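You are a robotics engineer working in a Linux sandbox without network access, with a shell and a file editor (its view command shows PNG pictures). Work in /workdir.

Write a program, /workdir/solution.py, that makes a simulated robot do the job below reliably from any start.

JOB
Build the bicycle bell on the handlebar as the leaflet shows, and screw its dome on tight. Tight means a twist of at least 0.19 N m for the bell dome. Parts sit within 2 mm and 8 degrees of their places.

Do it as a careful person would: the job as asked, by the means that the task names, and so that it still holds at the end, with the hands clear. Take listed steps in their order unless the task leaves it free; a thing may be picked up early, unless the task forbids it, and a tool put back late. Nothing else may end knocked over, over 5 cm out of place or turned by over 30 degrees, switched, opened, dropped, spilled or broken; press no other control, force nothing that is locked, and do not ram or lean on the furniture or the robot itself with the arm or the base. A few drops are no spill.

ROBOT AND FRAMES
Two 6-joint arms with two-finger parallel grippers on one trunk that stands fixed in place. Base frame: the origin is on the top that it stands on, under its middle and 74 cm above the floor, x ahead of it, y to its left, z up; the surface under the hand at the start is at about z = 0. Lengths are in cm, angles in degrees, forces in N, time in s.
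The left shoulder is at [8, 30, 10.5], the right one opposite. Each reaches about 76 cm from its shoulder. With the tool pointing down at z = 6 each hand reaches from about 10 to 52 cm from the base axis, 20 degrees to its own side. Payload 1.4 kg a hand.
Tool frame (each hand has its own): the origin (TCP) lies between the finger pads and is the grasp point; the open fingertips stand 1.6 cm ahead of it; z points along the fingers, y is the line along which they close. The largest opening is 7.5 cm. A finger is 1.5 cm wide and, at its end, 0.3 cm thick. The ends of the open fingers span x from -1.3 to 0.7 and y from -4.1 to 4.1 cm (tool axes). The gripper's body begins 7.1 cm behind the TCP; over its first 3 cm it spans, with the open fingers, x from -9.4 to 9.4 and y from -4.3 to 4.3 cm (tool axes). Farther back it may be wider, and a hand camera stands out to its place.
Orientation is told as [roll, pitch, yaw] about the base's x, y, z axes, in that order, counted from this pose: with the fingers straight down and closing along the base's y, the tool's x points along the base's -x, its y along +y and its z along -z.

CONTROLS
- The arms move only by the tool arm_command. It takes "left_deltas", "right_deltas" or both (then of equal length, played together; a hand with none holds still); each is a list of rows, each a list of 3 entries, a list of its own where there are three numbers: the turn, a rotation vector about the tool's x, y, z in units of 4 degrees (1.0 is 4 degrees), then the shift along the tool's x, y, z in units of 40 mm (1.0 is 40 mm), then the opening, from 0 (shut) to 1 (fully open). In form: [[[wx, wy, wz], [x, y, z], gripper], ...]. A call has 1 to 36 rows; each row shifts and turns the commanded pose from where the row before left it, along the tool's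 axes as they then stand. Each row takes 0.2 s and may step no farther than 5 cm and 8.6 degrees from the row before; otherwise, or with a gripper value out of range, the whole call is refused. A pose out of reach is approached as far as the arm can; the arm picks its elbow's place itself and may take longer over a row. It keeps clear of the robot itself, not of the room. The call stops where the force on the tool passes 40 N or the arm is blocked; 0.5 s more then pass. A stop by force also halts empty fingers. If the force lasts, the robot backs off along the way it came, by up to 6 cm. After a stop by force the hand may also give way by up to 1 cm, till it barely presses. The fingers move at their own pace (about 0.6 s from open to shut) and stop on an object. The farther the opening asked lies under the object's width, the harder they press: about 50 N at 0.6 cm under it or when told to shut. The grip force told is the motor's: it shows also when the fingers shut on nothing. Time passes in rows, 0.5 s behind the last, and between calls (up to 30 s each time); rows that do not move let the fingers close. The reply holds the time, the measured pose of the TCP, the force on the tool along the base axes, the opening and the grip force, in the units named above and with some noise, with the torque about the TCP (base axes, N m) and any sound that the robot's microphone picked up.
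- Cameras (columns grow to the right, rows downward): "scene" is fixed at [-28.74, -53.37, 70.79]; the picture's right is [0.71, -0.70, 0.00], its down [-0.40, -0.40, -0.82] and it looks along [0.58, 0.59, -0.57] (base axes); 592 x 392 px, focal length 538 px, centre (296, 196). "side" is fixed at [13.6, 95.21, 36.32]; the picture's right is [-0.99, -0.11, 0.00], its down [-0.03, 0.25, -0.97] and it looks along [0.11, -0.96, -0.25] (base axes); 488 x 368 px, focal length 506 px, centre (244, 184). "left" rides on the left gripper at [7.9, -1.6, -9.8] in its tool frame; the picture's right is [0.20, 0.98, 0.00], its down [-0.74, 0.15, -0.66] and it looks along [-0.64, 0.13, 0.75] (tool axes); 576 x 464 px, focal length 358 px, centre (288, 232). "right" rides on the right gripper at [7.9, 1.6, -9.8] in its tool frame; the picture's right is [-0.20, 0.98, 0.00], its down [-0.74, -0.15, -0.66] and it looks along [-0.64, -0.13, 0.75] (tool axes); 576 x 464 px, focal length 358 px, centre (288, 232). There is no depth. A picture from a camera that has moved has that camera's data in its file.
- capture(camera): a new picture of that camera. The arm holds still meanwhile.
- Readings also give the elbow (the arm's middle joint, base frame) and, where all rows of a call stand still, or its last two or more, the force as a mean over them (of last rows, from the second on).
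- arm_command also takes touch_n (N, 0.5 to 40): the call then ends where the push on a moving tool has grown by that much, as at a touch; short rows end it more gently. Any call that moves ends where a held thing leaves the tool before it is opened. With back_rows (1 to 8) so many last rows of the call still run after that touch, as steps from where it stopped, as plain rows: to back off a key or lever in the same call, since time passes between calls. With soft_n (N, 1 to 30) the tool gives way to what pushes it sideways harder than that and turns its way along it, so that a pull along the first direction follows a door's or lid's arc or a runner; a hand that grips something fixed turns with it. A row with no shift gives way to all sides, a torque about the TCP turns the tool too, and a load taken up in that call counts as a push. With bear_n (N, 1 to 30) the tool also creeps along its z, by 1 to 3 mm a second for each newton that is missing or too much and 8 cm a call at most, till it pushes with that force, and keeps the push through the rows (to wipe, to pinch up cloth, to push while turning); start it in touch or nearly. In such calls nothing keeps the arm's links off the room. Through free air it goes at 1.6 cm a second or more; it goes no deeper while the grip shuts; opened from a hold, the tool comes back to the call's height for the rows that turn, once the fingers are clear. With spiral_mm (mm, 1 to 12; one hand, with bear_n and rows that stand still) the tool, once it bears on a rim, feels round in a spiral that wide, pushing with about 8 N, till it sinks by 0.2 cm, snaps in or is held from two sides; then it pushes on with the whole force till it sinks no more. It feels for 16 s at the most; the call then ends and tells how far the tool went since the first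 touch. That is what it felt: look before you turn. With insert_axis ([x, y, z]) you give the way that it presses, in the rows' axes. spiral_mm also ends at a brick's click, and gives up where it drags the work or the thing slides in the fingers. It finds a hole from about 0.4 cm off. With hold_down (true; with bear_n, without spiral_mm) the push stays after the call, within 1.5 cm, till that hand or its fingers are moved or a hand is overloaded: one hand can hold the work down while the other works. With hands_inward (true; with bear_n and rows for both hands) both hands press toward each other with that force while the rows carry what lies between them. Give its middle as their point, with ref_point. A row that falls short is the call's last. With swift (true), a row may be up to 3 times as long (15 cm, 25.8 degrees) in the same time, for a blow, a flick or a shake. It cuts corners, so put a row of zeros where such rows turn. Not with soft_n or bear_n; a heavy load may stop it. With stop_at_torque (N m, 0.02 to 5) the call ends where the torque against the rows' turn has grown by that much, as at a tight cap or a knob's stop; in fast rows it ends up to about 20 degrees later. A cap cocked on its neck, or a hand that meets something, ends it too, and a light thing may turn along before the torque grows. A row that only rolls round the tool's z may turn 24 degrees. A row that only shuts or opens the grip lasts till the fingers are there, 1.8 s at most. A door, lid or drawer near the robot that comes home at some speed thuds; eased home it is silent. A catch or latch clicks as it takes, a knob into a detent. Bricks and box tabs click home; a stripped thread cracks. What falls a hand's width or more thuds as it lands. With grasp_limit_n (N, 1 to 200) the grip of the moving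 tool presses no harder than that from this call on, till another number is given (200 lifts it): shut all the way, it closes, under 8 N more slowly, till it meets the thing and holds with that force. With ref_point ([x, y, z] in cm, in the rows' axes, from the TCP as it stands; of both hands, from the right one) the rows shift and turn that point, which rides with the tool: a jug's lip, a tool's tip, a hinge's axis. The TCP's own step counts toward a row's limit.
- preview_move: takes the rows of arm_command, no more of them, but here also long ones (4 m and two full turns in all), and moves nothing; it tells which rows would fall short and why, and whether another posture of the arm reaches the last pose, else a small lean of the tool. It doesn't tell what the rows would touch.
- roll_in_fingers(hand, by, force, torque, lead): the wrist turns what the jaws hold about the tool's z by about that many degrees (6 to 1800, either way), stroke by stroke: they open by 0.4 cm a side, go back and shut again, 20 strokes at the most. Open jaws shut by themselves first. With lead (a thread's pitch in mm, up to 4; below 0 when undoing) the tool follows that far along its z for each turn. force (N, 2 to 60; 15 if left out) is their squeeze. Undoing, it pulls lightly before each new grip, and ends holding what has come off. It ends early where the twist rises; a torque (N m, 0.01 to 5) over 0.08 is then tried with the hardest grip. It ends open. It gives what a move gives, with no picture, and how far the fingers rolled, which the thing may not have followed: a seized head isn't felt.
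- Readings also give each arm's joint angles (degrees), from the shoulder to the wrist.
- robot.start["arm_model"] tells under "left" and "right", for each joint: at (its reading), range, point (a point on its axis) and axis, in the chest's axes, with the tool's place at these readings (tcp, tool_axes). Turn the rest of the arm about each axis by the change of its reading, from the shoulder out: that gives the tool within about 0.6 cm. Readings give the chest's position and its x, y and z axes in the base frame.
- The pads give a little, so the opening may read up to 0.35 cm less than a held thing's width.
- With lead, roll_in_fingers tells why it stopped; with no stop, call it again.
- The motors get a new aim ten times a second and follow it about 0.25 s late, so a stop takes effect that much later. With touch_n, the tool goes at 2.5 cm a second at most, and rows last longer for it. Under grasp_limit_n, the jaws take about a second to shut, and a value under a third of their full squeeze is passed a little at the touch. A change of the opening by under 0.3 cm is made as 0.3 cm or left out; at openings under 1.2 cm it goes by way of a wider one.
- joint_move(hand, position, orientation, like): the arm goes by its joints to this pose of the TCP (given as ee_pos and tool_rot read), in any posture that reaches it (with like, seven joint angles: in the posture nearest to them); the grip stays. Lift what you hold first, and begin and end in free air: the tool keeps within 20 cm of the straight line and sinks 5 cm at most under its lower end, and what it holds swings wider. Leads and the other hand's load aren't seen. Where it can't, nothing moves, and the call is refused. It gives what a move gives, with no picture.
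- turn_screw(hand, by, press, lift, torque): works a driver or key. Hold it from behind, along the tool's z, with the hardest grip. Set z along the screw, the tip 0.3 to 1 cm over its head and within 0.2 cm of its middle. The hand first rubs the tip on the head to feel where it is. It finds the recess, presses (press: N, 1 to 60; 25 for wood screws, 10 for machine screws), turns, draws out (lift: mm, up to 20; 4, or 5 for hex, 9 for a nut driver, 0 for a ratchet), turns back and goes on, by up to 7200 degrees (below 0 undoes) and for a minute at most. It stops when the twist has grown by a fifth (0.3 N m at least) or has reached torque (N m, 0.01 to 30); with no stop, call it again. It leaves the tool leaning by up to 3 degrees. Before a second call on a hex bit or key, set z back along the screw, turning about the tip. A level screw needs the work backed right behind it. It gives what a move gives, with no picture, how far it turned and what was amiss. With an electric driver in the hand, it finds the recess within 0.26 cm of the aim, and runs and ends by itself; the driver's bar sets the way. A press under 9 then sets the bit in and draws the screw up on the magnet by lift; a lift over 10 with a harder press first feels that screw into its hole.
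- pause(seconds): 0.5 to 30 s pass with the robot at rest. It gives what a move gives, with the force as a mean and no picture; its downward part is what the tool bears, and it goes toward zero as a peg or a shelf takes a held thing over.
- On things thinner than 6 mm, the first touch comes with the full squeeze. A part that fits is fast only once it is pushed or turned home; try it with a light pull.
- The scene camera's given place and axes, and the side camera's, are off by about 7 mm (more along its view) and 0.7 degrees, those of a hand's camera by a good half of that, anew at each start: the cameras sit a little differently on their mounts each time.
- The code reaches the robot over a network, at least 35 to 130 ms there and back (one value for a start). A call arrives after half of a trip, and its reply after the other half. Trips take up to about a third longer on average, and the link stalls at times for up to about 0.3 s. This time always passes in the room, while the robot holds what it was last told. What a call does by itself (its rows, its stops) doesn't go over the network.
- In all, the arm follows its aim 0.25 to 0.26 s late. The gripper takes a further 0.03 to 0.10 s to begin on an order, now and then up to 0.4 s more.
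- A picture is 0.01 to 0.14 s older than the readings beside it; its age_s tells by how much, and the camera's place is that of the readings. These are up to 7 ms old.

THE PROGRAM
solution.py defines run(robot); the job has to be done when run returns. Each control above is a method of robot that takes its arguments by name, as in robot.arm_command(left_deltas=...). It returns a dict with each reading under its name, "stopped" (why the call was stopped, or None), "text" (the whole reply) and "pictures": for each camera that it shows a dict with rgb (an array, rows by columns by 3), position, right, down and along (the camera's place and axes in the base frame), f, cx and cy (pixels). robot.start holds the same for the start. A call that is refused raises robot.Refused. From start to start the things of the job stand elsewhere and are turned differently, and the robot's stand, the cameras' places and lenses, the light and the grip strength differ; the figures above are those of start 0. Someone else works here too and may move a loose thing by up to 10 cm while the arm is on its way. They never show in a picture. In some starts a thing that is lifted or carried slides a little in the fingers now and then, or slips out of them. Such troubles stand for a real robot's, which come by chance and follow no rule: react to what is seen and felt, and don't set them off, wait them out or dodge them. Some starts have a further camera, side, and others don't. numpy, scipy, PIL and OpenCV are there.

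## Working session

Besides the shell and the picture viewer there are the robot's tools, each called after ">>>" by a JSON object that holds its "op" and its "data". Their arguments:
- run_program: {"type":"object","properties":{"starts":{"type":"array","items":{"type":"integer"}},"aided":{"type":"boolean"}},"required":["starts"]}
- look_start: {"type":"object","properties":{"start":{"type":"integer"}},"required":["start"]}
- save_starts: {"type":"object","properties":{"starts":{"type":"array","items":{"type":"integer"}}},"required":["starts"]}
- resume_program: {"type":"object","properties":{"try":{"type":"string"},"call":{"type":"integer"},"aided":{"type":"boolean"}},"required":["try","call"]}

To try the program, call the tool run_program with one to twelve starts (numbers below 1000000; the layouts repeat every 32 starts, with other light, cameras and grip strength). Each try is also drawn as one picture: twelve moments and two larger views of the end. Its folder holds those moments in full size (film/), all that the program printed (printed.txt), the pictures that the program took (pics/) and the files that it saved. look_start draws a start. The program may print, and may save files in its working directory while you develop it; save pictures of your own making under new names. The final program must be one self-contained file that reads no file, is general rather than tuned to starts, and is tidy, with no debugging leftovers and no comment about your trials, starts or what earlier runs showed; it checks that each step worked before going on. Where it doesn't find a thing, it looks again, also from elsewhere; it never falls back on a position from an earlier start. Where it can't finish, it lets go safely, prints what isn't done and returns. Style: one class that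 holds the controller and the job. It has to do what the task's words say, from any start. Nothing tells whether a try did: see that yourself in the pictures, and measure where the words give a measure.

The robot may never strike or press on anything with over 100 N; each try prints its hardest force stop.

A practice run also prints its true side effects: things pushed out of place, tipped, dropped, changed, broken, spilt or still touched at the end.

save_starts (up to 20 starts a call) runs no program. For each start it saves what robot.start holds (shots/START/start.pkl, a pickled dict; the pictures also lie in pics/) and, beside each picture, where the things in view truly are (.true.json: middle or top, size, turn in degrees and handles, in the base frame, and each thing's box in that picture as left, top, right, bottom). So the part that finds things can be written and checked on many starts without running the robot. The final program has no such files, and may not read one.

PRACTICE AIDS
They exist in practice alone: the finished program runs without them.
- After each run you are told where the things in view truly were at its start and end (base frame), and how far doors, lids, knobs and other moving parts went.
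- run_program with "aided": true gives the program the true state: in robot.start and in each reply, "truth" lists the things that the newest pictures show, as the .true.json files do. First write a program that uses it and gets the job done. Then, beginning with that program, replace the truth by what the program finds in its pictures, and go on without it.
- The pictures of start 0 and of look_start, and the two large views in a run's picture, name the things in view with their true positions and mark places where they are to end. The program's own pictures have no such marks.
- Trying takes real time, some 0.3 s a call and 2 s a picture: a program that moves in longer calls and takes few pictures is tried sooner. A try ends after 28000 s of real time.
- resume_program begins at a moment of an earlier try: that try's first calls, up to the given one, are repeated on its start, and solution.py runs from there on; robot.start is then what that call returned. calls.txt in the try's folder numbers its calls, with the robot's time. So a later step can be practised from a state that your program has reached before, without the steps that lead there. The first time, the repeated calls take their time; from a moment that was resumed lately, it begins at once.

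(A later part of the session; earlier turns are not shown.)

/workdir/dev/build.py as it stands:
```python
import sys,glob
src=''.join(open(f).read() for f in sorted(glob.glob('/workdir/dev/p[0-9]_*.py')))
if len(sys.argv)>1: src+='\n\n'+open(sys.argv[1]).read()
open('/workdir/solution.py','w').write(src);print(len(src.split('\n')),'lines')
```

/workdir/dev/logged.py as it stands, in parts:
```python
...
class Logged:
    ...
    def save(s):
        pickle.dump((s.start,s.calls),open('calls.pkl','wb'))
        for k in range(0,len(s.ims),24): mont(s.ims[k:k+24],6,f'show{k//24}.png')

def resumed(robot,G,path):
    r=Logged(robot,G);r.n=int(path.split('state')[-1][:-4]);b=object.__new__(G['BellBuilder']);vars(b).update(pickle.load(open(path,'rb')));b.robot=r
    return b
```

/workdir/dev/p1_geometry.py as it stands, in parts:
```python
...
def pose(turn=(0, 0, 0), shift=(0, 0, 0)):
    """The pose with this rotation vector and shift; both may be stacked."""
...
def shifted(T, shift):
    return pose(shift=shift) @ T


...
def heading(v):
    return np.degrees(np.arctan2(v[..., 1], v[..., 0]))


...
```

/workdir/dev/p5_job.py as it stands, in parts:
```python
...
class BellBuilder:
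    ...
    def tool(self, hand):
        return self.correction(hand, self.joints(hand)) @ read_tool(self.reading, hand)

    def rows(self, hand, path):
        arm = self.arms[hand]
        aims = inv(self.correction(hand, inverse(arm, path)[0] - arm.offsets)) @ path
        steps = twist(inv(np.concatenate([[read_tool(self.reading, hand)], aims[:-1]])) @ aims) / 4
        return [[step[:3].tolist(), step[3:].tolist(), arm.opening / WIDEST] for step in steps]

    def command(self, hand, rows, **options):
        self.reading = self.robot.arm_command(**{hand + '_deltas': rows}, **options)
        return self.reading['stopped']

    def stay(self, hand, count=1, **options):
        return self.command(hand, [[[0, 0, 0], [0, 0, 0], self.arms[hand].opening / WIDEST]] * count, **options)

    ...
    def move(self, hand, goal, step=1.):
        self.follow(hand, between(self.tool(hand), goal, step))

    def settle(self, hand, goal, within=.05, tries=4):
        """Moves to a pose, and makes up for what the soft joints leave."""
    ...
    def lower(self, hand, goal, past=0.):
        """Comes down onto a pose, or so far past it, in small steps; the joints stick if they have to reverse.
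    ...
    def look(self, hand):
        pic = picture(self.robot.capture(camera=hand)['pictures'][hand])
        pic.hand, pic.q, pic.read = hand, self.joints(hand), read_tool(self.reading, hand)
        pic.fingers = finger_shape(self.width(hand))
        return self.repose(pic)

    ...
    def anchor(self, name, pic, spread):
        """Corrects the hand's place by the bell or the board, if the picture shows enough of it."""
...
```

```bash
cd /workdir; cat runs/020_start59/printed.txt | cut -c1-260 | head -150
```

```text
  25.2 #15 tight route [-0.53 -0.53 -0.53 -0.53 -0.85 -3.08]
  31.8 #16 tight route [-0.68 -0.68 -0.68 -0.68 -0.83 -2.73]
  52.5 #28 spotted bridge 0.92 1.0 [  1.11   0.77 104.54  15.3    7.15   2.19]
  52.5 #28 spotted striker 0.71 1.0 [ -0.57   1.31 106.71  24.24 -13.43   0.16]
  52.5 #28 spotted gear 0.77 1.0 [ 0.67  0.01 -0.27 19.03 15.94  1.87]
  52.5 #28 spotted lever 0.8 0.56 [  0.4    0.33  11.39  15.63 -10.78  -0.08]
  52.5 #28 spotted dome 0.62 0.76 [  1.06  -0.51   1.9   39.2  -25.49  -0.41]
  52.5 #28 plan lever right stop 1 total 0.57 efforts 0.09 0.48 pick [  0.     0.    86.39  15.68 -10.61   1.98] put [ -0.     0.   -63.78  27.93 -11.92   9.28]
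  63.3 #30 hover lever [ 0.72  0.73  1.65  0.23  0.18 -0.    0.    0.01] 1.0 [ 0.45  0.22  0.79  0.05  0.1  -0.01]
  64.8 #32 close lever [ 0.66  0.7   3.68 -0.12  0.31  0.    0.02 -0.01] 0.91 [ 0.13 -0.12 -0.19 -0.04  0.03 -0.  ]
  69.3 #37 lower free [-0.11 -0.1  -0.13  0.02  0.03 -0.02] [[0.13 0.35 0.08 0.05]
 [0.1  0.   0.6  1.8 ]]
  70.3 #38 grip 0.7 56.0 [-0.01 -0.   -0.04 -0.02 -0.01 -0.07]
  78.3 #42 anchor bell 0.59 0.62 [-0.38 -0.08 -0.13  0.15  0.1  -0.07]
  78.3 #42 hold lever [ 0.72  0.73 -0.23  0.6  -0.23 -0.01  0.04  0.05] [ 0.53 -0.34 -1.94  0.02 -0.02 -0.02]
  78.3 #42 line up 3.3 [-0.05 -0.59 -2.12  0.2   0.08 -0.23]
  79.6 #44 anchor bell 0.58 0.61 [-0.1  -0.04  0.15  0.01  0.04 -0.02]
  79.6 #44 hold lever [ 0.72  0.72 -0.12  0.41 -0.24  0.    0.03  0.03] [ 0.28  0.04 -0.01  0.   -0.   -0.01]
  79.6 #44 line up 3.3 [ 0.41 -0.6  -0.1   0.    0.13 -0.05]
  81.7 #46 anchor bell 0.59 0.58 [ 0.29  0.01  0.15 -0.02  0.06  0.02]
  81.7 #46 hold lever [ 0.71  0.73 -0.83  0.07 -0.21  0.    0.03  0.04] [ 0.28 -0.29  0.06  0.01  0.01 -0.01]
  81.7 #46 line up 1.53 [ 0.52 -0.2   0.35 -0.01  0.06 -0.  ]
  85.5 #51 anchor bell 0.61 0.58 [-0.19 -0.04 -0.35  0.02 -0.09 -0.02]
  85.5 #51 hold lever [ 0.73  0.74 -0.72 -0.09 -0.16  0.    0.03  0.03] [ 0.19 -0.33 -0.02  0.01  0.   -0.01]
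  85.5 #51 line up 1.53 [ 0.16  0.11 -0.38 -0.02 -0.06  0.04]
  89.3 #56 anchor bell 0.61 0.58 [ 0.02  0.06 -0.01  0.01 -0.02  0.  ]
  89.3 #56 hold lever [ 0.71  0.71 -0.23  0.07 -0.08 -0.    0.03  0.03] [ 0.16 -0.   -0.01  0.    0.   -0.01]
  89.3 #56 line up 1.53 [ 0.04 -0.16  0.3   0.03 -0.04 -0.02]
  98.3 #66 lower bears [ 0.09  0.18  0.1  -0.01  0.02  0.08] [[ 0.13  0.24  0.16  0.13  0.29  0.13  0.2   0.2   0.1   0.04]
 [-0.8  -1.3  -0.9   0.3   0.7  -0.1   0.   -0.1  -0.1   3.8 ]]
  99.2 #67 lowered [0.12 0.09 0.1  0.   0.05 0.05]
  99.2 #68 hold lever [ 0.77  0.75 -0.47 -1.17  0.5  -0.    0.05  0.07] [-0.08 -0.37 -0.43  0.01 -0.01 -0.01]
 102.4 #71 anchor bell 0.6 0.64 [ 0.12  0.07  0.23 -0.02  0.02 -0.01]
 102.4 #71 seated lever [ 0.73  0.73 -0.96 -0.49 -0.05  0.01 -0.04 -0.06] [ 1.9  -5.3   0.63  0.04 -0.02  0.03]
 102.4 #71 plan gear left stop 1 total 0.77 efforts 0.21 0.56 pick [-6.25 10.89 59.5  19.23 16.38  3.46] put [-6.12 10.94 58.19 30.02 -9.88  9.16]
 102.4 #71 tight route [-0.66 -0.66 -0.66 -0.66 -0.82 -2.99]
 106.7 #72 tight route [-1.65 -1.65 -1.71 -1.79 -1.79 -4.  ]
 110.0 #74 anchor board 0.91 0.48 [ 0.01 -0.01  0.01 -0.18 -0.1  -0.16]
 110.0 #74 hover gear [ 0.67  0.7   5.28 -1.72 -0.49  0.02  0.02  0.14] 1.0 [ 0.23 -0.06  0.44 -0.28 -0.18  0.05]
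 116.1 #80 lower bears [ 0.2  -0.06 -0.19  0.07 -0.   -0.2 ] [[0.17 0.22 0.2  0.01]
 [0.3  0.7  0.   4.6 ]]
 116.9 #81 touch 0.62 -0.2 drift [-0.01  0.01 -0.01  0.18  0.1   0.12]
 118.3 #83 close gear [ 0.58  0.6  -2.97 -1.74 -0.01  0.01 -0.12  0.19] 1.0 [-0.03 -0.02  0.07 -0.07 -0.06  0.  ]
 122.7 #88 lower free [-0.14 -0.01 -0.3  -0.01 -0.08 -0.03] [[ 0.18  0.23  0.23  0.15]
 [-0.1   0.9   0.7   0.1 ]]
 123.7 #89 grip 1.7 38.1 [ 0.02 -0.33 -0.16  0.05 -0.02 -0.2 ]
 129.2 #93 anchor bell 0.54 0.69 [-0.31  0.09  0.09  0.29  0.11  0.18]
 129.2 #93 hold gear [ 0.57  0.6  -0.21 -0.19 -0.1  -0.01 -0.02  0.06] [ 0.06 -0.05  0.13  0.08  0.01  0.  ]
 129.2 #93 line up 3.3 [-0.43  0.16  0.17  0.35  0.16  0.31]
 130.5 #95 anchor bell 0.55 0.71 [-0.05 -0.25 -0.12  0.05  0.07 -0.03]
 130.5 #95 hold gear [ 0.58  0.6   2.02 -0.96  0.54 -0.   -0.03  0.11] [ 0.03  0.14  0.13  0.01  0.   -0.  ]
 130.5 #95 line up 3.3 [-0.16  0.13 -0.18  0.02  0.07 -0.13]
 134.9 #100 anchor bell 0.53 0.67 [-0.03  0.04 -0.13 -0.05 -0.07  0.07]
 134.9 #100 hold gear [ 0.59  0.6   0.22 -0.35  0.06  0.   -0.01  0.04] [ 0.03  0.1   0.01 -0.   -0.   -0.  ]
 134.9 #100 line up 1.53 [ 0.27  0.16 -0.25 -0.1  -0.03  0.12]
 138.6 #104 settle 3 [ 0.08  0.04  0.19  0.03  0.08 -0.09]
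 138.6 #105 anchor bell 0.53 0.67 [-0.04 -0.14 -0.19 -0.14 -0.09 -0.06]
 138.6 #105 hold gear [ 0.6   0.6   0.96 -0.71  0.02  0.   -0.    0.05] [ 0.04  0.09  0.02  0.   -0.   -0.  ]
 138.6 #105 line up 1.53 [ 0.15 -0.11  0.01 -0.11 -0.01 -0.15]
 142.5 #109 settle 3 [-0.16 -0.03 -0.16 -0.05 -0.04  0.1 ]
 142.5 #110 anchor bell 0.53 0.66 [0.02 0.33 0.32 0.16 0.14 0.03]
 142.5 #110 hold gear [ 0.59  0.6   0.69 -0.37 -0.03 -0.   -0.01  0.06] [ 0.02  0.01  0.06  0.01 -0.   -0.  ]
 142.5 #110 line up 1.53 [-0.12  0.32  0.21  0.1   0.1   0.13]
 146.4 #115 anchor bell 0.53 0.66 [ 0.06 -0.06 -0.08 -0.   -0.03 -0.01]
 146.4 #115 hold gear [ 0.61  0.61  0.77 -0.58  0.11  0.   -0.01  0.06] [ 0.03 -0.01  0.05 -0.    0.   -0.  ]
 146.4 #115 line up 1.53 [-0.08 -0.14 -0.14 -0.01 -0.03 -0.04]
 153.6 #123 lower bears [ 0.21 -0.43  0.08  0.07  0.06 -0.47] [[0.21 0.03 0.   0.06 0.6  0.12 0.04 0.04]
 [0.8  2.1  3.3  2.3  0.4  0.7  1.6  3.9 ]]
 154.4 #124 lowered [ 0.22 -0.43 -0.02  0.03  0.02 -0.52]
 171.7 #125 spiral [ 0.81 -1.58  0.33  0.22  0.17  0.03] [-2.   3.3  5.8]
 171.7 #126 hold gear [ 0.58  0.6   4.95 -3.27 -0.35  0.04  0.03  0.07] [ 0.04 -0.07  0.1  -0.    0.   -0.  ]
 174.6 #129 anchor bell 0.56 0.72 [ 0.27 -0.32 -0.24 -0.14 -0.05 -0.01]
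 174.6 #129 seated gear [ 0.49  0.51 -1.5   3.11  1.24 -0.06 -0.08  0.18] [-1.03  1.17  0.87  0.    0.    0.01]
 174.6 #129 plan bridge right stop 1 total 0.89 efforts 0.17 0.72 pick [-0.51  3.98 14.53 15.46  7.14  3.69] put [ -4.58   2.08 131.16  28.78 -10.89   9.79]
 185.2 #132 anchor board 0.81 0.91 [ 0.03  0.01  0.36 -0.31  0.11  0.26]
 185.2 #132 hover bridge [ 0.9   0.93  1.56 -4.13  0.16  0.    0.01  0.03] 1.0 [ 0.22 -0.57 -0.69 -0.32  0.06  0.01]
 192.4 #139 lower bears [-0.09 -0.06  0.05 -0.05  0.02 -0.17] [[0.19 0.31 0.15 0.02 0.01]
 [1.2  0.1  1.6  3.3  4.6 ]]
 193.2 #140 touch 0.88 -0.2 drift [-0.03 -0.01 -0.36  0.23 -0.01 -0.27]
 194.8 #142 close bridge [ 0.78  0.87  0.48 -3.91 -0.23  0.13  0.   -0.18] 1.0 [ 0.21 -0.05 -0.08 -0.11 -0.1  -0.  ]
 200.5 #148 lower free [-0.15  0.14 -0.12  0.01  0.09  0.01] [[ 0.02  0.2   0.06  0.28  0.26]
 [ 0.2  -0.1  -0.2  -0.2   0.3 ]]
 202.0 #149 grip 3.38 55.4 [-0.13  0.04 -0.11  0.02  0.06 -0.04]
 212.0 #156 anchor bell 0.57 0.73 [ 0.47  0.41 -0.12  0.03  0.02 -0.11]
 212.0 #156 hold bridge [ 0.67  0.75 -7.08 -4.95  1.04 -0.01  0.02 -0.05] [-0.92  8.7  -1.33 -0.13 -0.02  0.05]
 212.0 #156 line up 3.3 [ 7.63  5.74 -1.48  0.06 -0.22 -0.05]
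 213.5 #158 anchor bell 0.5 0.8 [-0.26 -0.2  -0.24 -0.03  0.11 -0.08]
 213.5 #158 hold bridge [ 0.73  0.74 -0.62 -0.73 -0.11 -0.    0.01 -0.01] [-0.01  0.62  0.12  0.   -0.02  0.  ]
 213.5 #158 line up 3.3 [ 0.57  0.01  0.15 -0.    0.23  0.05]
 215.6 #161 anchor bell 0.5 0.84 [ 0.24  0.41  0.12  0.01 -0.09  0.12]
 215.6 #161 hold bridge [ 0.79  0.8  -0.13 -0.44 -0.22 -0.02  0.04 -0.05] [ 0.    0.43 -0.   -0.   -0.01  0.  ]
 215.6 #161 line up 3.3 [ 0.26  0.46  0.26  0.05 -0.12  0.06]
 219.8 #165 settle 3 [ 0.07 -0.28 -0.07  0.12  0.05  0.16]
 219.8 #166 anchor bell 0.4 0.68 [-0.34 -0.39 -0.18 -0.04  0.11 -0.17]
 219.8 #166 hold bridge [ 0.65  0.68  0.05  0.17 -0.02 -0.07  0.09 -0.12] [-0.    0.3  -0.19 -0.    0.    0.  ]
 219.8 #166 line up 1.53 [-0.04 -0.46 -0.44  0.07  0.18 -0.02]
 223.9 #170 settle 3 [ 0.14  0.16  0.18 -0.03 -0.06  0.07]
 223.9 #171 anchor bell 0.43 0.67 [ 0.07 -0.2   0.12 -0.02  0.02  0.03]
 223.9 #171 hold bridge [ 0.76  0.77 -0.04 -0.38 -0.3  -0.03  0.04 -0.06] [ 0.02  0.33  0.07 -0.    0.    0.  ]
 223.9 #171 line up 1.53 [ 0.45  0.18  0.37 -0.05 -0.04  0.1 ]
 227.7 #175 settle 3 [-0.12  0.03  0.03  0.    0.09 -0.02]
 227.7 #176 anchor bell 0.42 0.68 [-0.05  0.13 -0.11  0.02 -0.01  0.01]
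 227.7 #176 hold bridge [ 0.67  0.7   0.37  0.35  0.1  -0.06  0.07 -0.09] [-0.01  0.08  0.09 -0.   -0.01  0.  ]
 227.7 #176 line up 1.53 [-0.1   0.19  0.01  0.02  0.07 -0.01]
 231.4 #181 anchor bell 0.42 0.68 [ 0.16 -0.    0.03 -0.03  0.06 -0.05]
 231.4 #181 hold bridge [ 0.67  0.76  1.38  1.31 -0.05 -0.11  0.14 -0.18] [-0.12 -1.77 -0.03 -0.16  0.    0.2 ]
 231.4 #181 line up 1.53 [-1.27 -1.27 -0.04  0.09 -0.13  0.15]
 232.7 #183 anchor bell 0.42 0.67 [-0.15  0.01  0.15 -0.02  0.02  0.07]
 232.7 #183 hold bridge [ 0.77  0.76 -0.4  -0.32  0.05  0.01 -0.    0.01] [-0.    0.15 -0.01  0.   -0.    0.  ]
 232.7 #183 line up 1.53 [-0.1   0.25  0.36 -0.   -0.    0.06]
 239.1 #190 lower bears [ 0.25  0.14 -0.08 -0.01 -0.03  0.15] [[ 0.07  0.19  0.17  0.21  0.11  0.04  0.03]
 [-0.1  -0.2   0.7   0.2   0.8   2.9   4.2 ]]
 240.0 #191 lowered [ 0.1   0.01  0.02 -0.03  0.06  0.09]
 240.0 #192 hold bridge [ 0.59  0.58  0.06 -0.22 -0.61  0.12 -0.15  0.21] [ 0.02 -0.08 -1.11 -0.01 -0.01 -0.  ]
 242.9 #195 anchor bell 0.48 0.81 [ 0.23  0.46  0.11  0.04 -0.13  0.04]
 242.9 #195 seated bridge [ 0.84  0.83 -2.27  1.2   1.51  0.03 -0.04  0.07] [-0.71 -0.67 -2.54 -0.01 -0.01 -0.03]
 242.9 #195 plan striker left stop 1 total 1.0 efforts 0.44 0.56 pick [  22.74    3.34 -161.82   23.93  -13.71    2.43] put [-24.83   0.35 176.69  29.43 -11.5   10.13]
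 256.4 #198 anchor bell 0.55 0.22 [-0.04  0.01  0.38  0.55 -0.16  0.49]
 256.4 #198 hover striker [ 0.67  0.67  0.73  2.5  -0.38 -0.03  0.03  0.13] 0.67 [ 0.24  0.37  0.96 -0.26  0.47  0.18]
 264.6 #206 lower bears [ 0.49  0.14  0.17  0.09  0.11 -0.06] [[ 0.39  0.13  0.08  0.07 -0.02 -0.04]
 [ 0.9   0.8   2.7   0.8   2.2   4.7 ]]
 265.4 #207 touch 0.78 -0.07 drift [ 0.04 -0.01 -0.38 -0.47  0.36 -0.66]
 267.1 #209 close striker [ 0.62  0.64  2.05 -1.95 -0.42  0.03  0.04 -0.04] 0.85 [ 0.1  -0.22 -0.93 -0.06  0.09 -0.  ]
 270.1 #212 lower free [-0.4  -0.16 -0.03  0.02 -0.14 -0.02] [[ 0.26  0.05]
 [ 0.4  -0.6 ]]
 271.1 #213 grip 4.13 55.7 [-0.27 -0.23 -0.1  -0.02 -0.04 -0.04]
 272.7 #214 tight route [-2.13 -2.13 -2.25 -1.69 -1.71 -1.71]
 279.0 #220 anchor bell 0.43 0.8 [-0.23  0.29  0.04  0.44 -0.01  0.37]
 279.0 #220 hold striker [ 0.63  0.63 -1.    1.1   0.39 -0.06 -0.03 -0.11] [-0.13  0.73  0.75 -0.08 -0.01  0.01]
 279.0 #220 line up 3.3 [-0.22  0.97  0.88  0.53 -0.01  0.51]
 280.5 #222 anchor bell 0.37 0.76 [-0.02 -0.    0.18  0.11  0.09 -0.01]
 280.5 #222 hold striker [ 0.62  0.63 -0.57 -0.39  0.18 -0.   -0.01 -0.03] [-0.07  0.22  0.01  0.01 -0.    0.  ]
 280.5 #222 line up 3.3 [ 0.11  0.89  0.27  0.05  0.13 -0.07]
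 284.4 #226 settle 3 [ 0.11 -0.01 -0.04  0.04 -0.05 -0.11]
 284.4 #227 anchor bell 0.36 0.75 [-0.12 -0.04 -0.21 -0.1  -0.07  0.07]
 284.4 #227 hold striker [ 0.63  0.64 -0.7   0.7   0.19 -0.03 -0.02 -0.03] [-0.09 -0.39 -0.1  -0.01  0.    0.  ]
 284.4 #227 line up 3.0 [ 0.1  -0.43 -0.32 -0.06 -0.11 -0.04]
 288.6 #231 settle 3 [ 0.01  0.16 -0.04 -0.09 -0.04  0.1 ]
 288.6 #232 anchor bell 0.36 0.75 [-0.02  0.03  0.1   0.05  0.02 -0.03]
 288.6 #232 hold striker [ 0.61  0.61 -0.44  0.67  0.17 -0.03 -0.01 -0.04] [-0.03 -0.1  -0.01 -0.01  0.    0.  ]
 288.6 #232 line up 3.0 [ 0.01  0.09  0.06 -0.04 -0.02  0.08]
 301.0 #246 lower bears [ 0.21  0.09  0.11 -0.07  0.   -0.11] [[ 0.    0.25  0.03  0.48  0.19  0.12  0.01  0.27  0.27  0.3   0.23  0.27 -0.03  0.02]
 [-0.5  -0.5   0.8  -0.5   1.9   1.    0.7   1.9   1.1   0.3   0.   -0.4   2.6   4.2 ]]
 301.8 #247 lowered [ 0.21  0.19  0.01 -0.07  0.   -0.32]
 319.6 #248 spiral [ 0.4   0.46  1.47 -0.14  0.   -0.02] [-3.7  0.8  7.2]
 319.6 #249 hold striker [ 0.63  0.65 -0.84  9.15  0.21 -0.24 -0.03 -0.08] [-0.09 -0.42 -0.11 -0.03  0.    0.  ]
 323.4 #252 anchor bell 0.32 0.72 [ 0.34  0.02  0.05  0.03  0.06 -0.02]
 323.4 #252 seated striker [0.6  0.59 1.06 0.53 0.02 0.02 0.03 0.05] [-2.29  0.44 -2.2  -0.02  0.02  0.12]
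 323.4 #252 plan dome right stop 1 total 0.29 efforts 0.09 0.19 pick [  0.     0.   -88.1   38.87 -25.48   2.  ] put [ -0.     0.   148.41  29.77 -11.48   9.7 ]
 334.8 #255 hover dome [ 0.57  0.56 -0.16  0.27 -0.41 -0.01 -0.02 -0.03] 1.0 [-1.55  1.21 -2.46  0.46 -0.03 -0.28]
```

```bash
cd /workdir; ls runs/020_start59 runs/022_start59; tail -n +151 runs/020_start59/printed.txt | cut -c1-260; cat runs/022_start59/printed.txt | cut -c1-1500
```

```text
runs/020_start59:
calls.pkl
calls.txt
film
film.png
pics
printed.txt
show0.png
show1.png
show2.png
solution.py
state115.pkl
state129.pkl
state183.pkl
state195.pkl
state232.pkl
state252.pkl
state28.pkl
state307.pkl
state316.pkl
state56.pkl
state71.pkl

runs/022_start59:
calls.pkl
calls.txt
film
film.png
printed.txt
solution.py
 340.8 #261 lower bears [ 0.    0.    0.14  0.01 -0.03 -0.2 ] [[0.22 0.28 0.01 0.02]
 [0.2  0.4  3.2  4.3 ]]
 341.6 #262 touch 0.42 -0.22 drift [0.   0.   0.   0.   0.   0.28]
 343.1 #264 close dome [ 0.34  0.43  0.9   0.46 -0.83 -0.02 -0.02 -0.07] 1.0 [ 1.69  0.23 -1.06 -0.02  0.12 -0.09]
 350.1 #272 lower free [ 0.09  0.16 -0.05  0.02 -0.03  0.12] [[ 0.14  0.18  0.12  0.13  0.04  0.1   0.18]
 [-0.4   0.2  -0.2  -0.1   1.6  -0.6  -0.2 ]]
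 351.1 #273 grip 5.62 55.2 [-0.22 -0.13  0.14  0.09  0.03  0.23]
 364.5 #278 anchor bell 0.48 0.5 [-0.43 -0.54  0.29  0.    0.11  0.04]
 364.5 #278 hold dome [ 0.3   0.29 -0.31  0.11  0.77 -0.02  0.01 -0.04] [ 0.16  0.42 -0.47 -0.07  0.02  0.03]
 364.5 #278 line up 3.3 [-0.34 -0.07 -0.35  0.03  0.08 -0.03]
 368.9 #282 settle 3 [-0.06  0.04  0.02 -0.04 -0.07 -0.03]
 368.9 #283 anchor bell 0.47 0.45 [ 0.28  0.03 -0.2  -0.02  0.01 -0.13]
 368.9 #283 hold dome [ 0.25  0.25 -1.53 -2.61 -0.86 -0.01  0.03  0.02] [-0.63 -2.66  0.89  0.04  0.04  0.03]
 368.9 #283 line up 1.5 [-0.58 -2.54  0.72 -0.08 -0.01 -0.13]
 372.6 #287 settle 3 [ 0.07  0.26  0.02 -0.07 -0.1  -0.2 ]
 372.6 #288 anchor bell 0.43 0.44 [-0.   -0.11  0.06 -0.   -0.01  0.03]
 372.6 #288 hold dome [ 0.28  0.31  0.36  0.24  0.12 -0.04  0.05 -0.06] [-0.07 -0.88 -0.2  -0.07 -0.02  0.04]
 372.6 #288 line up 1.5 [-0.3  -0.66 -0.12 -0.03 -0.16 -0.12]
 376.4 #292 settle 3 [ 0.24  0.09 -0.26  0.17  0.05  0.03]
 376.4 #293 anchor bell 0.48 0.44 [-0.13  0.19  0.16  0.03  0.01  0.08]
 376.4 #293 hold dome [ 0.32  0.33  0.21 -0.03  0.02 -0.01  0.02 -0.03] [ 0.24 -0.45 -0.03 -0.05 -0.02  0.03]
 376.4 #293 line up 1.5 [-0.33  0.01 -0.14  0.23  0.02  0.15]
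 380.3 #298 anchor bell 0.47 0.44 [ 0.22  0.16 -0.35  0.07 -0.05 -0.11]
 380.3 #298 hold dome [ 0.31  0.31  0.08 -0.04 -0.11 -0.    0.01 -0.01] [ 0.2  -0.09  0.25 -0.01 -0.01  0.01]
 380.3 #298 line up 1.5 [-0.17  0.09 -0.15  0.12 -0.03 -0.15]
 384.2 #302 settle 3 [ 0.18 -0.11 -0.04 -0.02 -0.08  0.1 ]
 384.2 #303 anchor bell 0.45 0.4 [ 0.28  0.15 -0.21 -0.07  0.08 -0.13]
 384.2 #303 hold dome [ 0.33  0.33  0.02 -0.   -0.04 -0.    0.   -0.01] [ 0.04  0.02 -0.09 -0.   -0.    0.  ]
 384.2 #303 line up 1.5 [ 0.43  0.09 -0.34 -0.08 -0.   -0.03]
 387.1 #307 anchor bell 0.47 0.42 [-0.01 -0.05 -0.02  0.01 -0.01  0.01]
 387.1 #307 hold dome [ 0.33  0.32 -0.02  0.    0.03 -0.    0.   -0.  ] [-0.01  0.02  0.    0.    0.    0.  ]
 387.1 #307 line up 1.5 [ 0.08 -0.17  0.16  0.03 -0.03  0.07]
 393.4 #314 lower bears [-0.14  0.44  0.22  0.03  0.02 -0.42] [[ 0.09  0.24  0.19  0.03  0.02  0.01  0.02]
 [-0.4   0.1  -2.3   1.4   1.9   0.2   5.4 ]]
 394.3 #315 lowered [-0.07  0.39  0.32 -0.    0.1  -0.46]
 394.3 #316 hold dome [ 0.34  0.35  0.18  0.22  3.11 -0.01  0.01 -0.02] [-0.22 -2.64 -1.91 -0.02  0.01  0.01]
start [0.02 0.08 3.02] 55.4 F [-0.6, -0.1, -0.8] T [0.0, 0.01, 0.02] 6.51 0.1 {"right joints allow a turn about the tool's z of": [140.0, -100.0]}
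{-180: -17.0, -170: -28.0, -160: -39.0, -150: -51.0, -140: -61.0, -130: -50.0, -120: -38.0, -110: -26.0, -100: -15.0, -90: -4.0, -80: 6.0, -70: 17.0, -60: 17.0, -50: 17.0, -40: 17.0, -30: 16.0, -20: 16.0, -10: 16.0, 0: 16.0, 10: 15.0, 20: 15.0, 30: 15.0, 40: 15.0, 50: 15.0, 60: 15.0, 70: 15.0, 80: 16.0, 90: 16.0, 100: 16.0, 110: 17.0, 120: 17.0, 130: 17.0, 140: 17.0, 150: 16.0, 160: 5.0, 170: -6.0, 180: -17.0}
back [0.09 0.06 2.91] 139.1 F [1.3, 0.3, -0.4] T [0.0, 0.02, 0.0] 6.51 0.1 {"right joints allow a turn about the tool's z of": [220.0, -20.0]}
grip [-0.02 -0.01  2.98] 139.3 F [-0.5, -1.6, -1.0] T [0.18, -0.15, -0.03] 5.67 13.8 {"right joints allow a turn about the tool's z of": [220.0, -20.0]}
run [-0.03 -0.    2.94] 101.0 F [0.8, -0.1, -0.7] T [-0.07, 0.11, 0.03] 5.67 13.0 {"right joints allow a turn about the tool's z of": [180.0, -60.0]}
run [-0.03  0.08  2.96] 60.0 F [-0.6, -3.1, -2.3] T [0.06, 0.06, 0.06] 5.64 12.3 {"right joints allow a turn about the tool's z of": [140.0, -100.0]}
run [0.13 0.04 2.99] 20.0 F [0.4, -0.6, -3.3] T [0.04, -0.01, 0.04] 5.64 12.1 {"right joints allow a turn about the tool's z of": [100.0, -140.0]}
run [ 0.2  -0.02  2.95] -20.5 F [1.5, 1.3, -0.5] T [-0.16, 0.03, 0.07] 5.64 11.9 {"right joints allow a turn about the tool's z of": [60.0, -180.0]}
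grip [-0.13  0.08  3.35] 133.6 F [1.0, -0.2, 0.6] T [-0.06, 0.04, -0.01] 5.56 33.7 {"right joints allow a turn about the tool's z of": [210.0, -30.0]}
127.3 0.06 | 120.0 0.07 | 113.1 0.06 | 106.3 0.09 | 104.4 0.05 | 97.2 0.04 | 90.4 0.08 | 88.3 0.04 | 86.7 0.05 | 84.8 0.04 | 82.5 0.1 | 80.7 0.05 | 78.7 0.09 | 76.7 0.04 | 74.5 0.07 | 72.4 0.08 | 70.8 0.0 | 68.5 0.08 | 66.5 0.09 | 64.3 0.01 | 62.5 0.08 | 60.7 0.03 | 58.6 0.06 | 56.4 0.08 | 54.8 0.04 | 52.5 0.05 | 50.3 0.02 | 48.1 0.06 | 46.4 0.06 | 44.2 0.04 | 42.2 0.05 | 40.4 0.04 | 38.4 0.07 | 36.5 0.05 | 34.3 0.07 | 32.5 0.09 | 30.1 0.07 | 28.7 0.13 | 26.4 0.16 | 24.7 0.1 | 22.9 0.18 | 21.1 0.19 | 19.0 0.24 | 17.5 0.23 | 15.5 0.26 | 13.5 0.36 | 11.8 0.33 | 9.7 0.4 | 7.9 0.37 | 5.9 0.38 | 3.9 0.42 | 3.1 0.58 | 2.3 0.8 | 1.5 0.91 | 0.3 1.04 | -1.1 1.12 | -4.1 0.99 | end [ 0.27 -0.06  2.95] -4.1 F [3.9, 1.1, 8.4] T [-0.32, 0.07, 0.99] 5.64 33.9 {"right joints allow a turn about the tool's z of": [70.0, -170.0]}
ht_elbow: [13.0, -25.49, 36.09]
right joints allow a turn about the tool's z of: [70.0, -170.0]
chest position: [0.0, 0.0, 10.51]
chest axes: [[1.0, 0.0, 0.0001], [0.0, 1.0, 0.0], [-0.0001, 0.0, 1.0]]
```

View /workdir/runs/020_start59/show0.png

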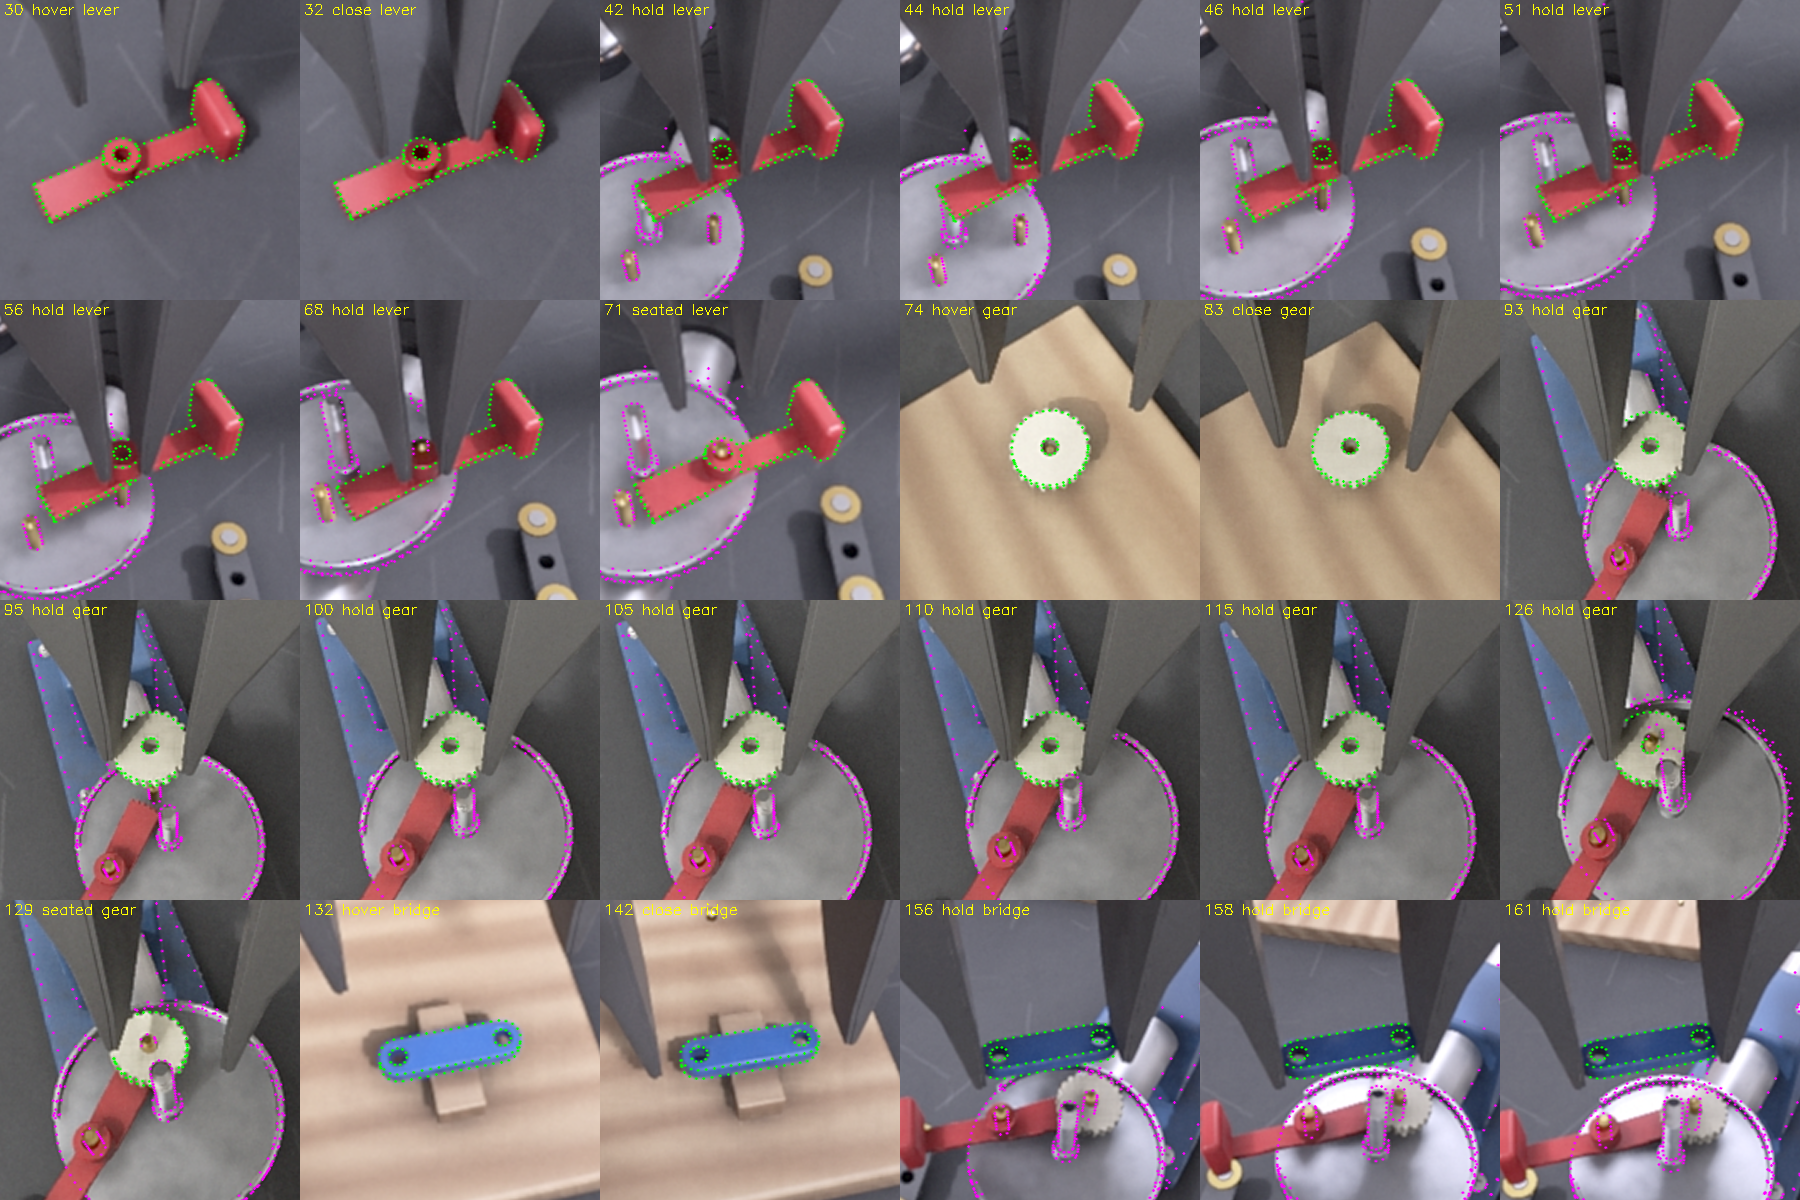

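```bash
cd /workdir/dev; cat > e_dome2.py <<'E'
def run(robot):
    b=__import__('logged').resumed(robot,globals(),'/workdir/runs/020_start59/state307.pkl');r=b.robot;h='right';b.reading=robot.start
    held=b.arms[h].held;say=b.say;b.say=lambda *a:None
    def rel(): return inv(b.places['bell'])@b.tool(h)@held.T
    seat=pose(Z*heading(rel()[:3,0]),[0,0,.8])
    def tell(tag):
        o=b.reading;print(tag,rel()[:3,3],round(heading(rel()[:3,0]),1),'F',o[h+'_force'],'T',o[h+'_wrist_torque'],o[h+'_gripper_width'])
    def at(x,y,z,yaw=0): return b.places['bell']@pose(Z*yaw,[x,y,z-.8])@seat@inv(held.T)
    def see():
        pic=b.look(h);b.anchor('bell',pic,[.5,.5,1,.5,.5,.5]);tell('   seen')
    def tug():
        low=b.tool(h)[2,3]
        for i in range(8):
            b.move(h,shifted(b.tool(h),Z*.25));print('   tug',round(b.tool(h)[2,3]-low,2),b.reading[h+'_force'][2],end='')
            if b.tool(h)[2,3]>low+.5 or b.reading[h+'_force'][2]<-6: break
        print()
    try:
        for x,y in ((0,0),(.2,0),(-.2,0),(0,.2),(0,-.2),(.4,0),(0,-.4),(.7,0)):
            b.move(h,at(x,y,2.2));b.settle(h,at(x,y,1.7),.04);b.lower(h,at(x,y,.8),.5);tell(f'{x} {y}');see()
        b.move(h,at(0,0,2.2));b.settle(h,at(.35,0,1.7),.04);b.lower(h,at(.35,0,.8),.5);tell('off')
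        b.stay(h,2,bear_n=6,spiral_mm=4);tell('spiral');print(b.reading['text'][:200]);see();tug()
        b.move(h,at(0,0,2.2));b.settle(h,at(0,0,1.7),.04);b.lower(h,at(0,0,.8),.5);tell('mid')
        b.stay(h,2,bear_n=6,spiral_mm=4);tell('spiral');see();tug()
        b.move(h,at(0,0,2.2));b.settle(h,at(.2,0,1.7),.04);b.lower(h,at(.2,0,.8),.5);tell('off')
        b.command(h,b.rows(h,np.array([at(.2,0,rel()[2,3],-a) for a in range(8,100,8)])),bear_n=4);tell('turned');tug()
    finally: r.save()
E
python build.py e_dome2.py; grep -n "^30[5-9]\|^ *30[5-9]" ../runs/020_start59/calls.txt
```

```text
1179 lines
305:305 386.3 s arm_command
306:306 387.1 s arm_command
307:307 387.2 s capture
308:308 388.4 s arm_command
309:309 389.2 s arm_command
```

>>> {"op": "resume_program", "data": {"try": "020_start59", "call": 306}}

```text
start 59: the program ran to its end; ended at 554 s after 161 calls; force stops 0; side effects: bell dome is still touched; picture: runs/023_start59/film.png
truly, at the start (base frame, cm): thumb lever middle [17.1, -10.4, 0.7], turned 62.0 degrees; gear middle [18.9, 16.0, 2.0], turned -74.0 degrees; bridge middle [15.4, 7.2, 2.2], turned -74.0 degrees; striker middle [24.8, -12.8, 0.7], turned 109.0 degrees; bell dome middle [40.1, -24.8, 1.3], turned 9.0 degrees; bell leaflet middle [56.6, 11.6, 13.3], turned -84.0 degrees; bell parts board middle [17.1, 11.4, 1.1], turned -74.0 degrees
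truly, at the end (base frame, cm): thumb lever middle [28.1, -11.8, 7.9], turned -88.0 degrees; gear middle [30.5, -9.6, 7.6], turned -90.0 degrees; bridge middle [29.6, -10.5, 8.3], turned 44.0 degrees; striker middle [30.5, -11.0, 8.4], turned 97.0 degrees; bell dome middle [30.8, -10.7, 10.0], turned 157.0 degrees; bell parts board middle [17.1, 11.4, 1.1], turned -74.0 degrees; bell leaflet middle [56.6, 11.6, 13.3], turned -84.0 degrees
0 0 [ 0.02 -0.04  0.97] 149.9 F [0.3, 0.4, 0.5] T [0.0, 0.04, -0.02] 5.59
   seen [ 0.05 -0.08  0.95] 149.7 F [0.3, 0.4, 0.5] T [0.0, 0.04, -0.02] 5.59
0.2 0 [ 0.06 -0.14  0.87] 149.8 F [-0.6, 1.4, 1.7] T [-0.27, 0.08, -0.02] 5.59
   seen [ 0.05 -0.09  0.85] 149.8 F [-0.6, 1.4, 1.7] T [-0.27, 0.08, -0.02] 5.59
-0.2 0 [-0.19 -0.    1.09] 149.9 F [-1.1, -0.9, -1.2] T [0.0, -0.03, -0.01] 5.59
   seen [-0.2   0.01  1.13] 149.8 F [-1.1, -0.9, -1.2] T [0.0, -0.03, -0.01] 5.59
0 0.2 [0.03 0.23 1.18] 150.0 F [0.4, 0.2, 0.3] T [0.0, 0.01, 0.01] 5.59
   seen [0.03 0.29 1.03] 149.9 F [0.4, 0.2, 0.3] T [0.0, 0.01, 0.01] 5.59
0 -0.2 [ 0.05 -0.1   0.74] 150.2 F [0.3, 0.8, -1.3] T [-0.09, 0.01, -0.02] 5.59
   seen [ 0.07 -0.09  0.86] 150.4 F [0.3, 0.8, -1.3] T [-0.09, 0.01, -0.02] 5.59
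0.4 0 [ 0.43 -0.02  1.13] 149.8 F [0.1, -0.2, -0.1] T [0.02, 0.02, 0.0] 5.59
   seen [ 0.37 -0.12  1.11] 149.7 F [0.1, -0.2, -0.1] T [0.02, 0.02, 0.0] 5.59
0 -0.4 [ 0.07 -0.21  0.84] 150.0 F [-0.2, 1.0, -1.0] T [-0.25, 0.14, -0.03] 5.59
   seen [ 0.09 -0.11  0.86] 150.4 F [-0.2, 1.0, -1.0] T [-0.25, 0.14, -0.03] 5.59
0.7 0 [ 0.57 -0.05  1.26] 150.0 F [-1.0, -0.7, -1.4] T [-0.01, -0.02, 0.04] 5.59
   seen [ 0.64 -0.1   1.25] 149.7 F [-1.0, -0.7, -1.4] T [-0.01, -0.02, 0.04] 5.59
off [0.38 0.03 1.11] 150.1 F [-0.4, -0.7, -0.6] T [0.01, 0.01, 0.01] 5.59
spiral [ 0.19 -0.17  0.76] 149.1 F [-3.8, -1.1, 4.5] T [0.04, 0.04, 0.01] 5.59
time_s: 495.6
left_ee_pos: [22.47, 34.5, 13.87]
left_tool_rot: [-0.2, 0.0, 14.5]
left_force: [-0.8, 0.1, -0.2]
left_mean force: [0.15, 0.07, 0.1]
left_wrist_torque: [-0.01, 0.03, 0.02]
left_gripper_wi
   seen [ 0.25 -0.18  0.83] 150.5 F [-3.8, -1.1, 4.5] T [0.04, 0.04, 0.01] 5.59
   tug 0.02 6.4   tug 0.04 1.7   tug 0.04 1.1   tug 0.07 -1.6   tug 0.07 -2.9   tug 0.25 -1.1   tug 1.03 -0.3
mid [0.05 0.02 1.2 ] 149.8 F [-1.2, -1.8, -1.0] T [0.04, -0.02, 0.01] 5.59
spiral [-0.02  0.18  1.06] 150.1 F [-0.8, -1.5, 8.8] T [0.02, 0.15, 0.01] 5.59
   seen [-0.04  0.14  0.93] 148.7 F [-0.8, -1.5, 8.8] T [0.02, 0.15, 0.01] 5.59
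   tug -0.0 5.6   tug 0.02 1.2   tug 0.02 1.5   tug 0.04 0.0   tug 0.08 -1.3   tug 0.29 -0.8   tug 0.55 -1.0
off [ 0.19 -0.12  0.92] 149.8 F [-0.2, 0.0, -0.4] T [-0.01, 0.02, 0.0] 5.56
turned [ 0.06 -0.13  0.81] 54.5 F [-0.1, 0.6, 6.5] T [0.04, 0.17, 0.05] 5.56
   tug 0.0 2.8   tug 0.02 -0.2   tug 0.18 -0.8   tug 0.4 -1.4   tug 0.51 -1.0
```

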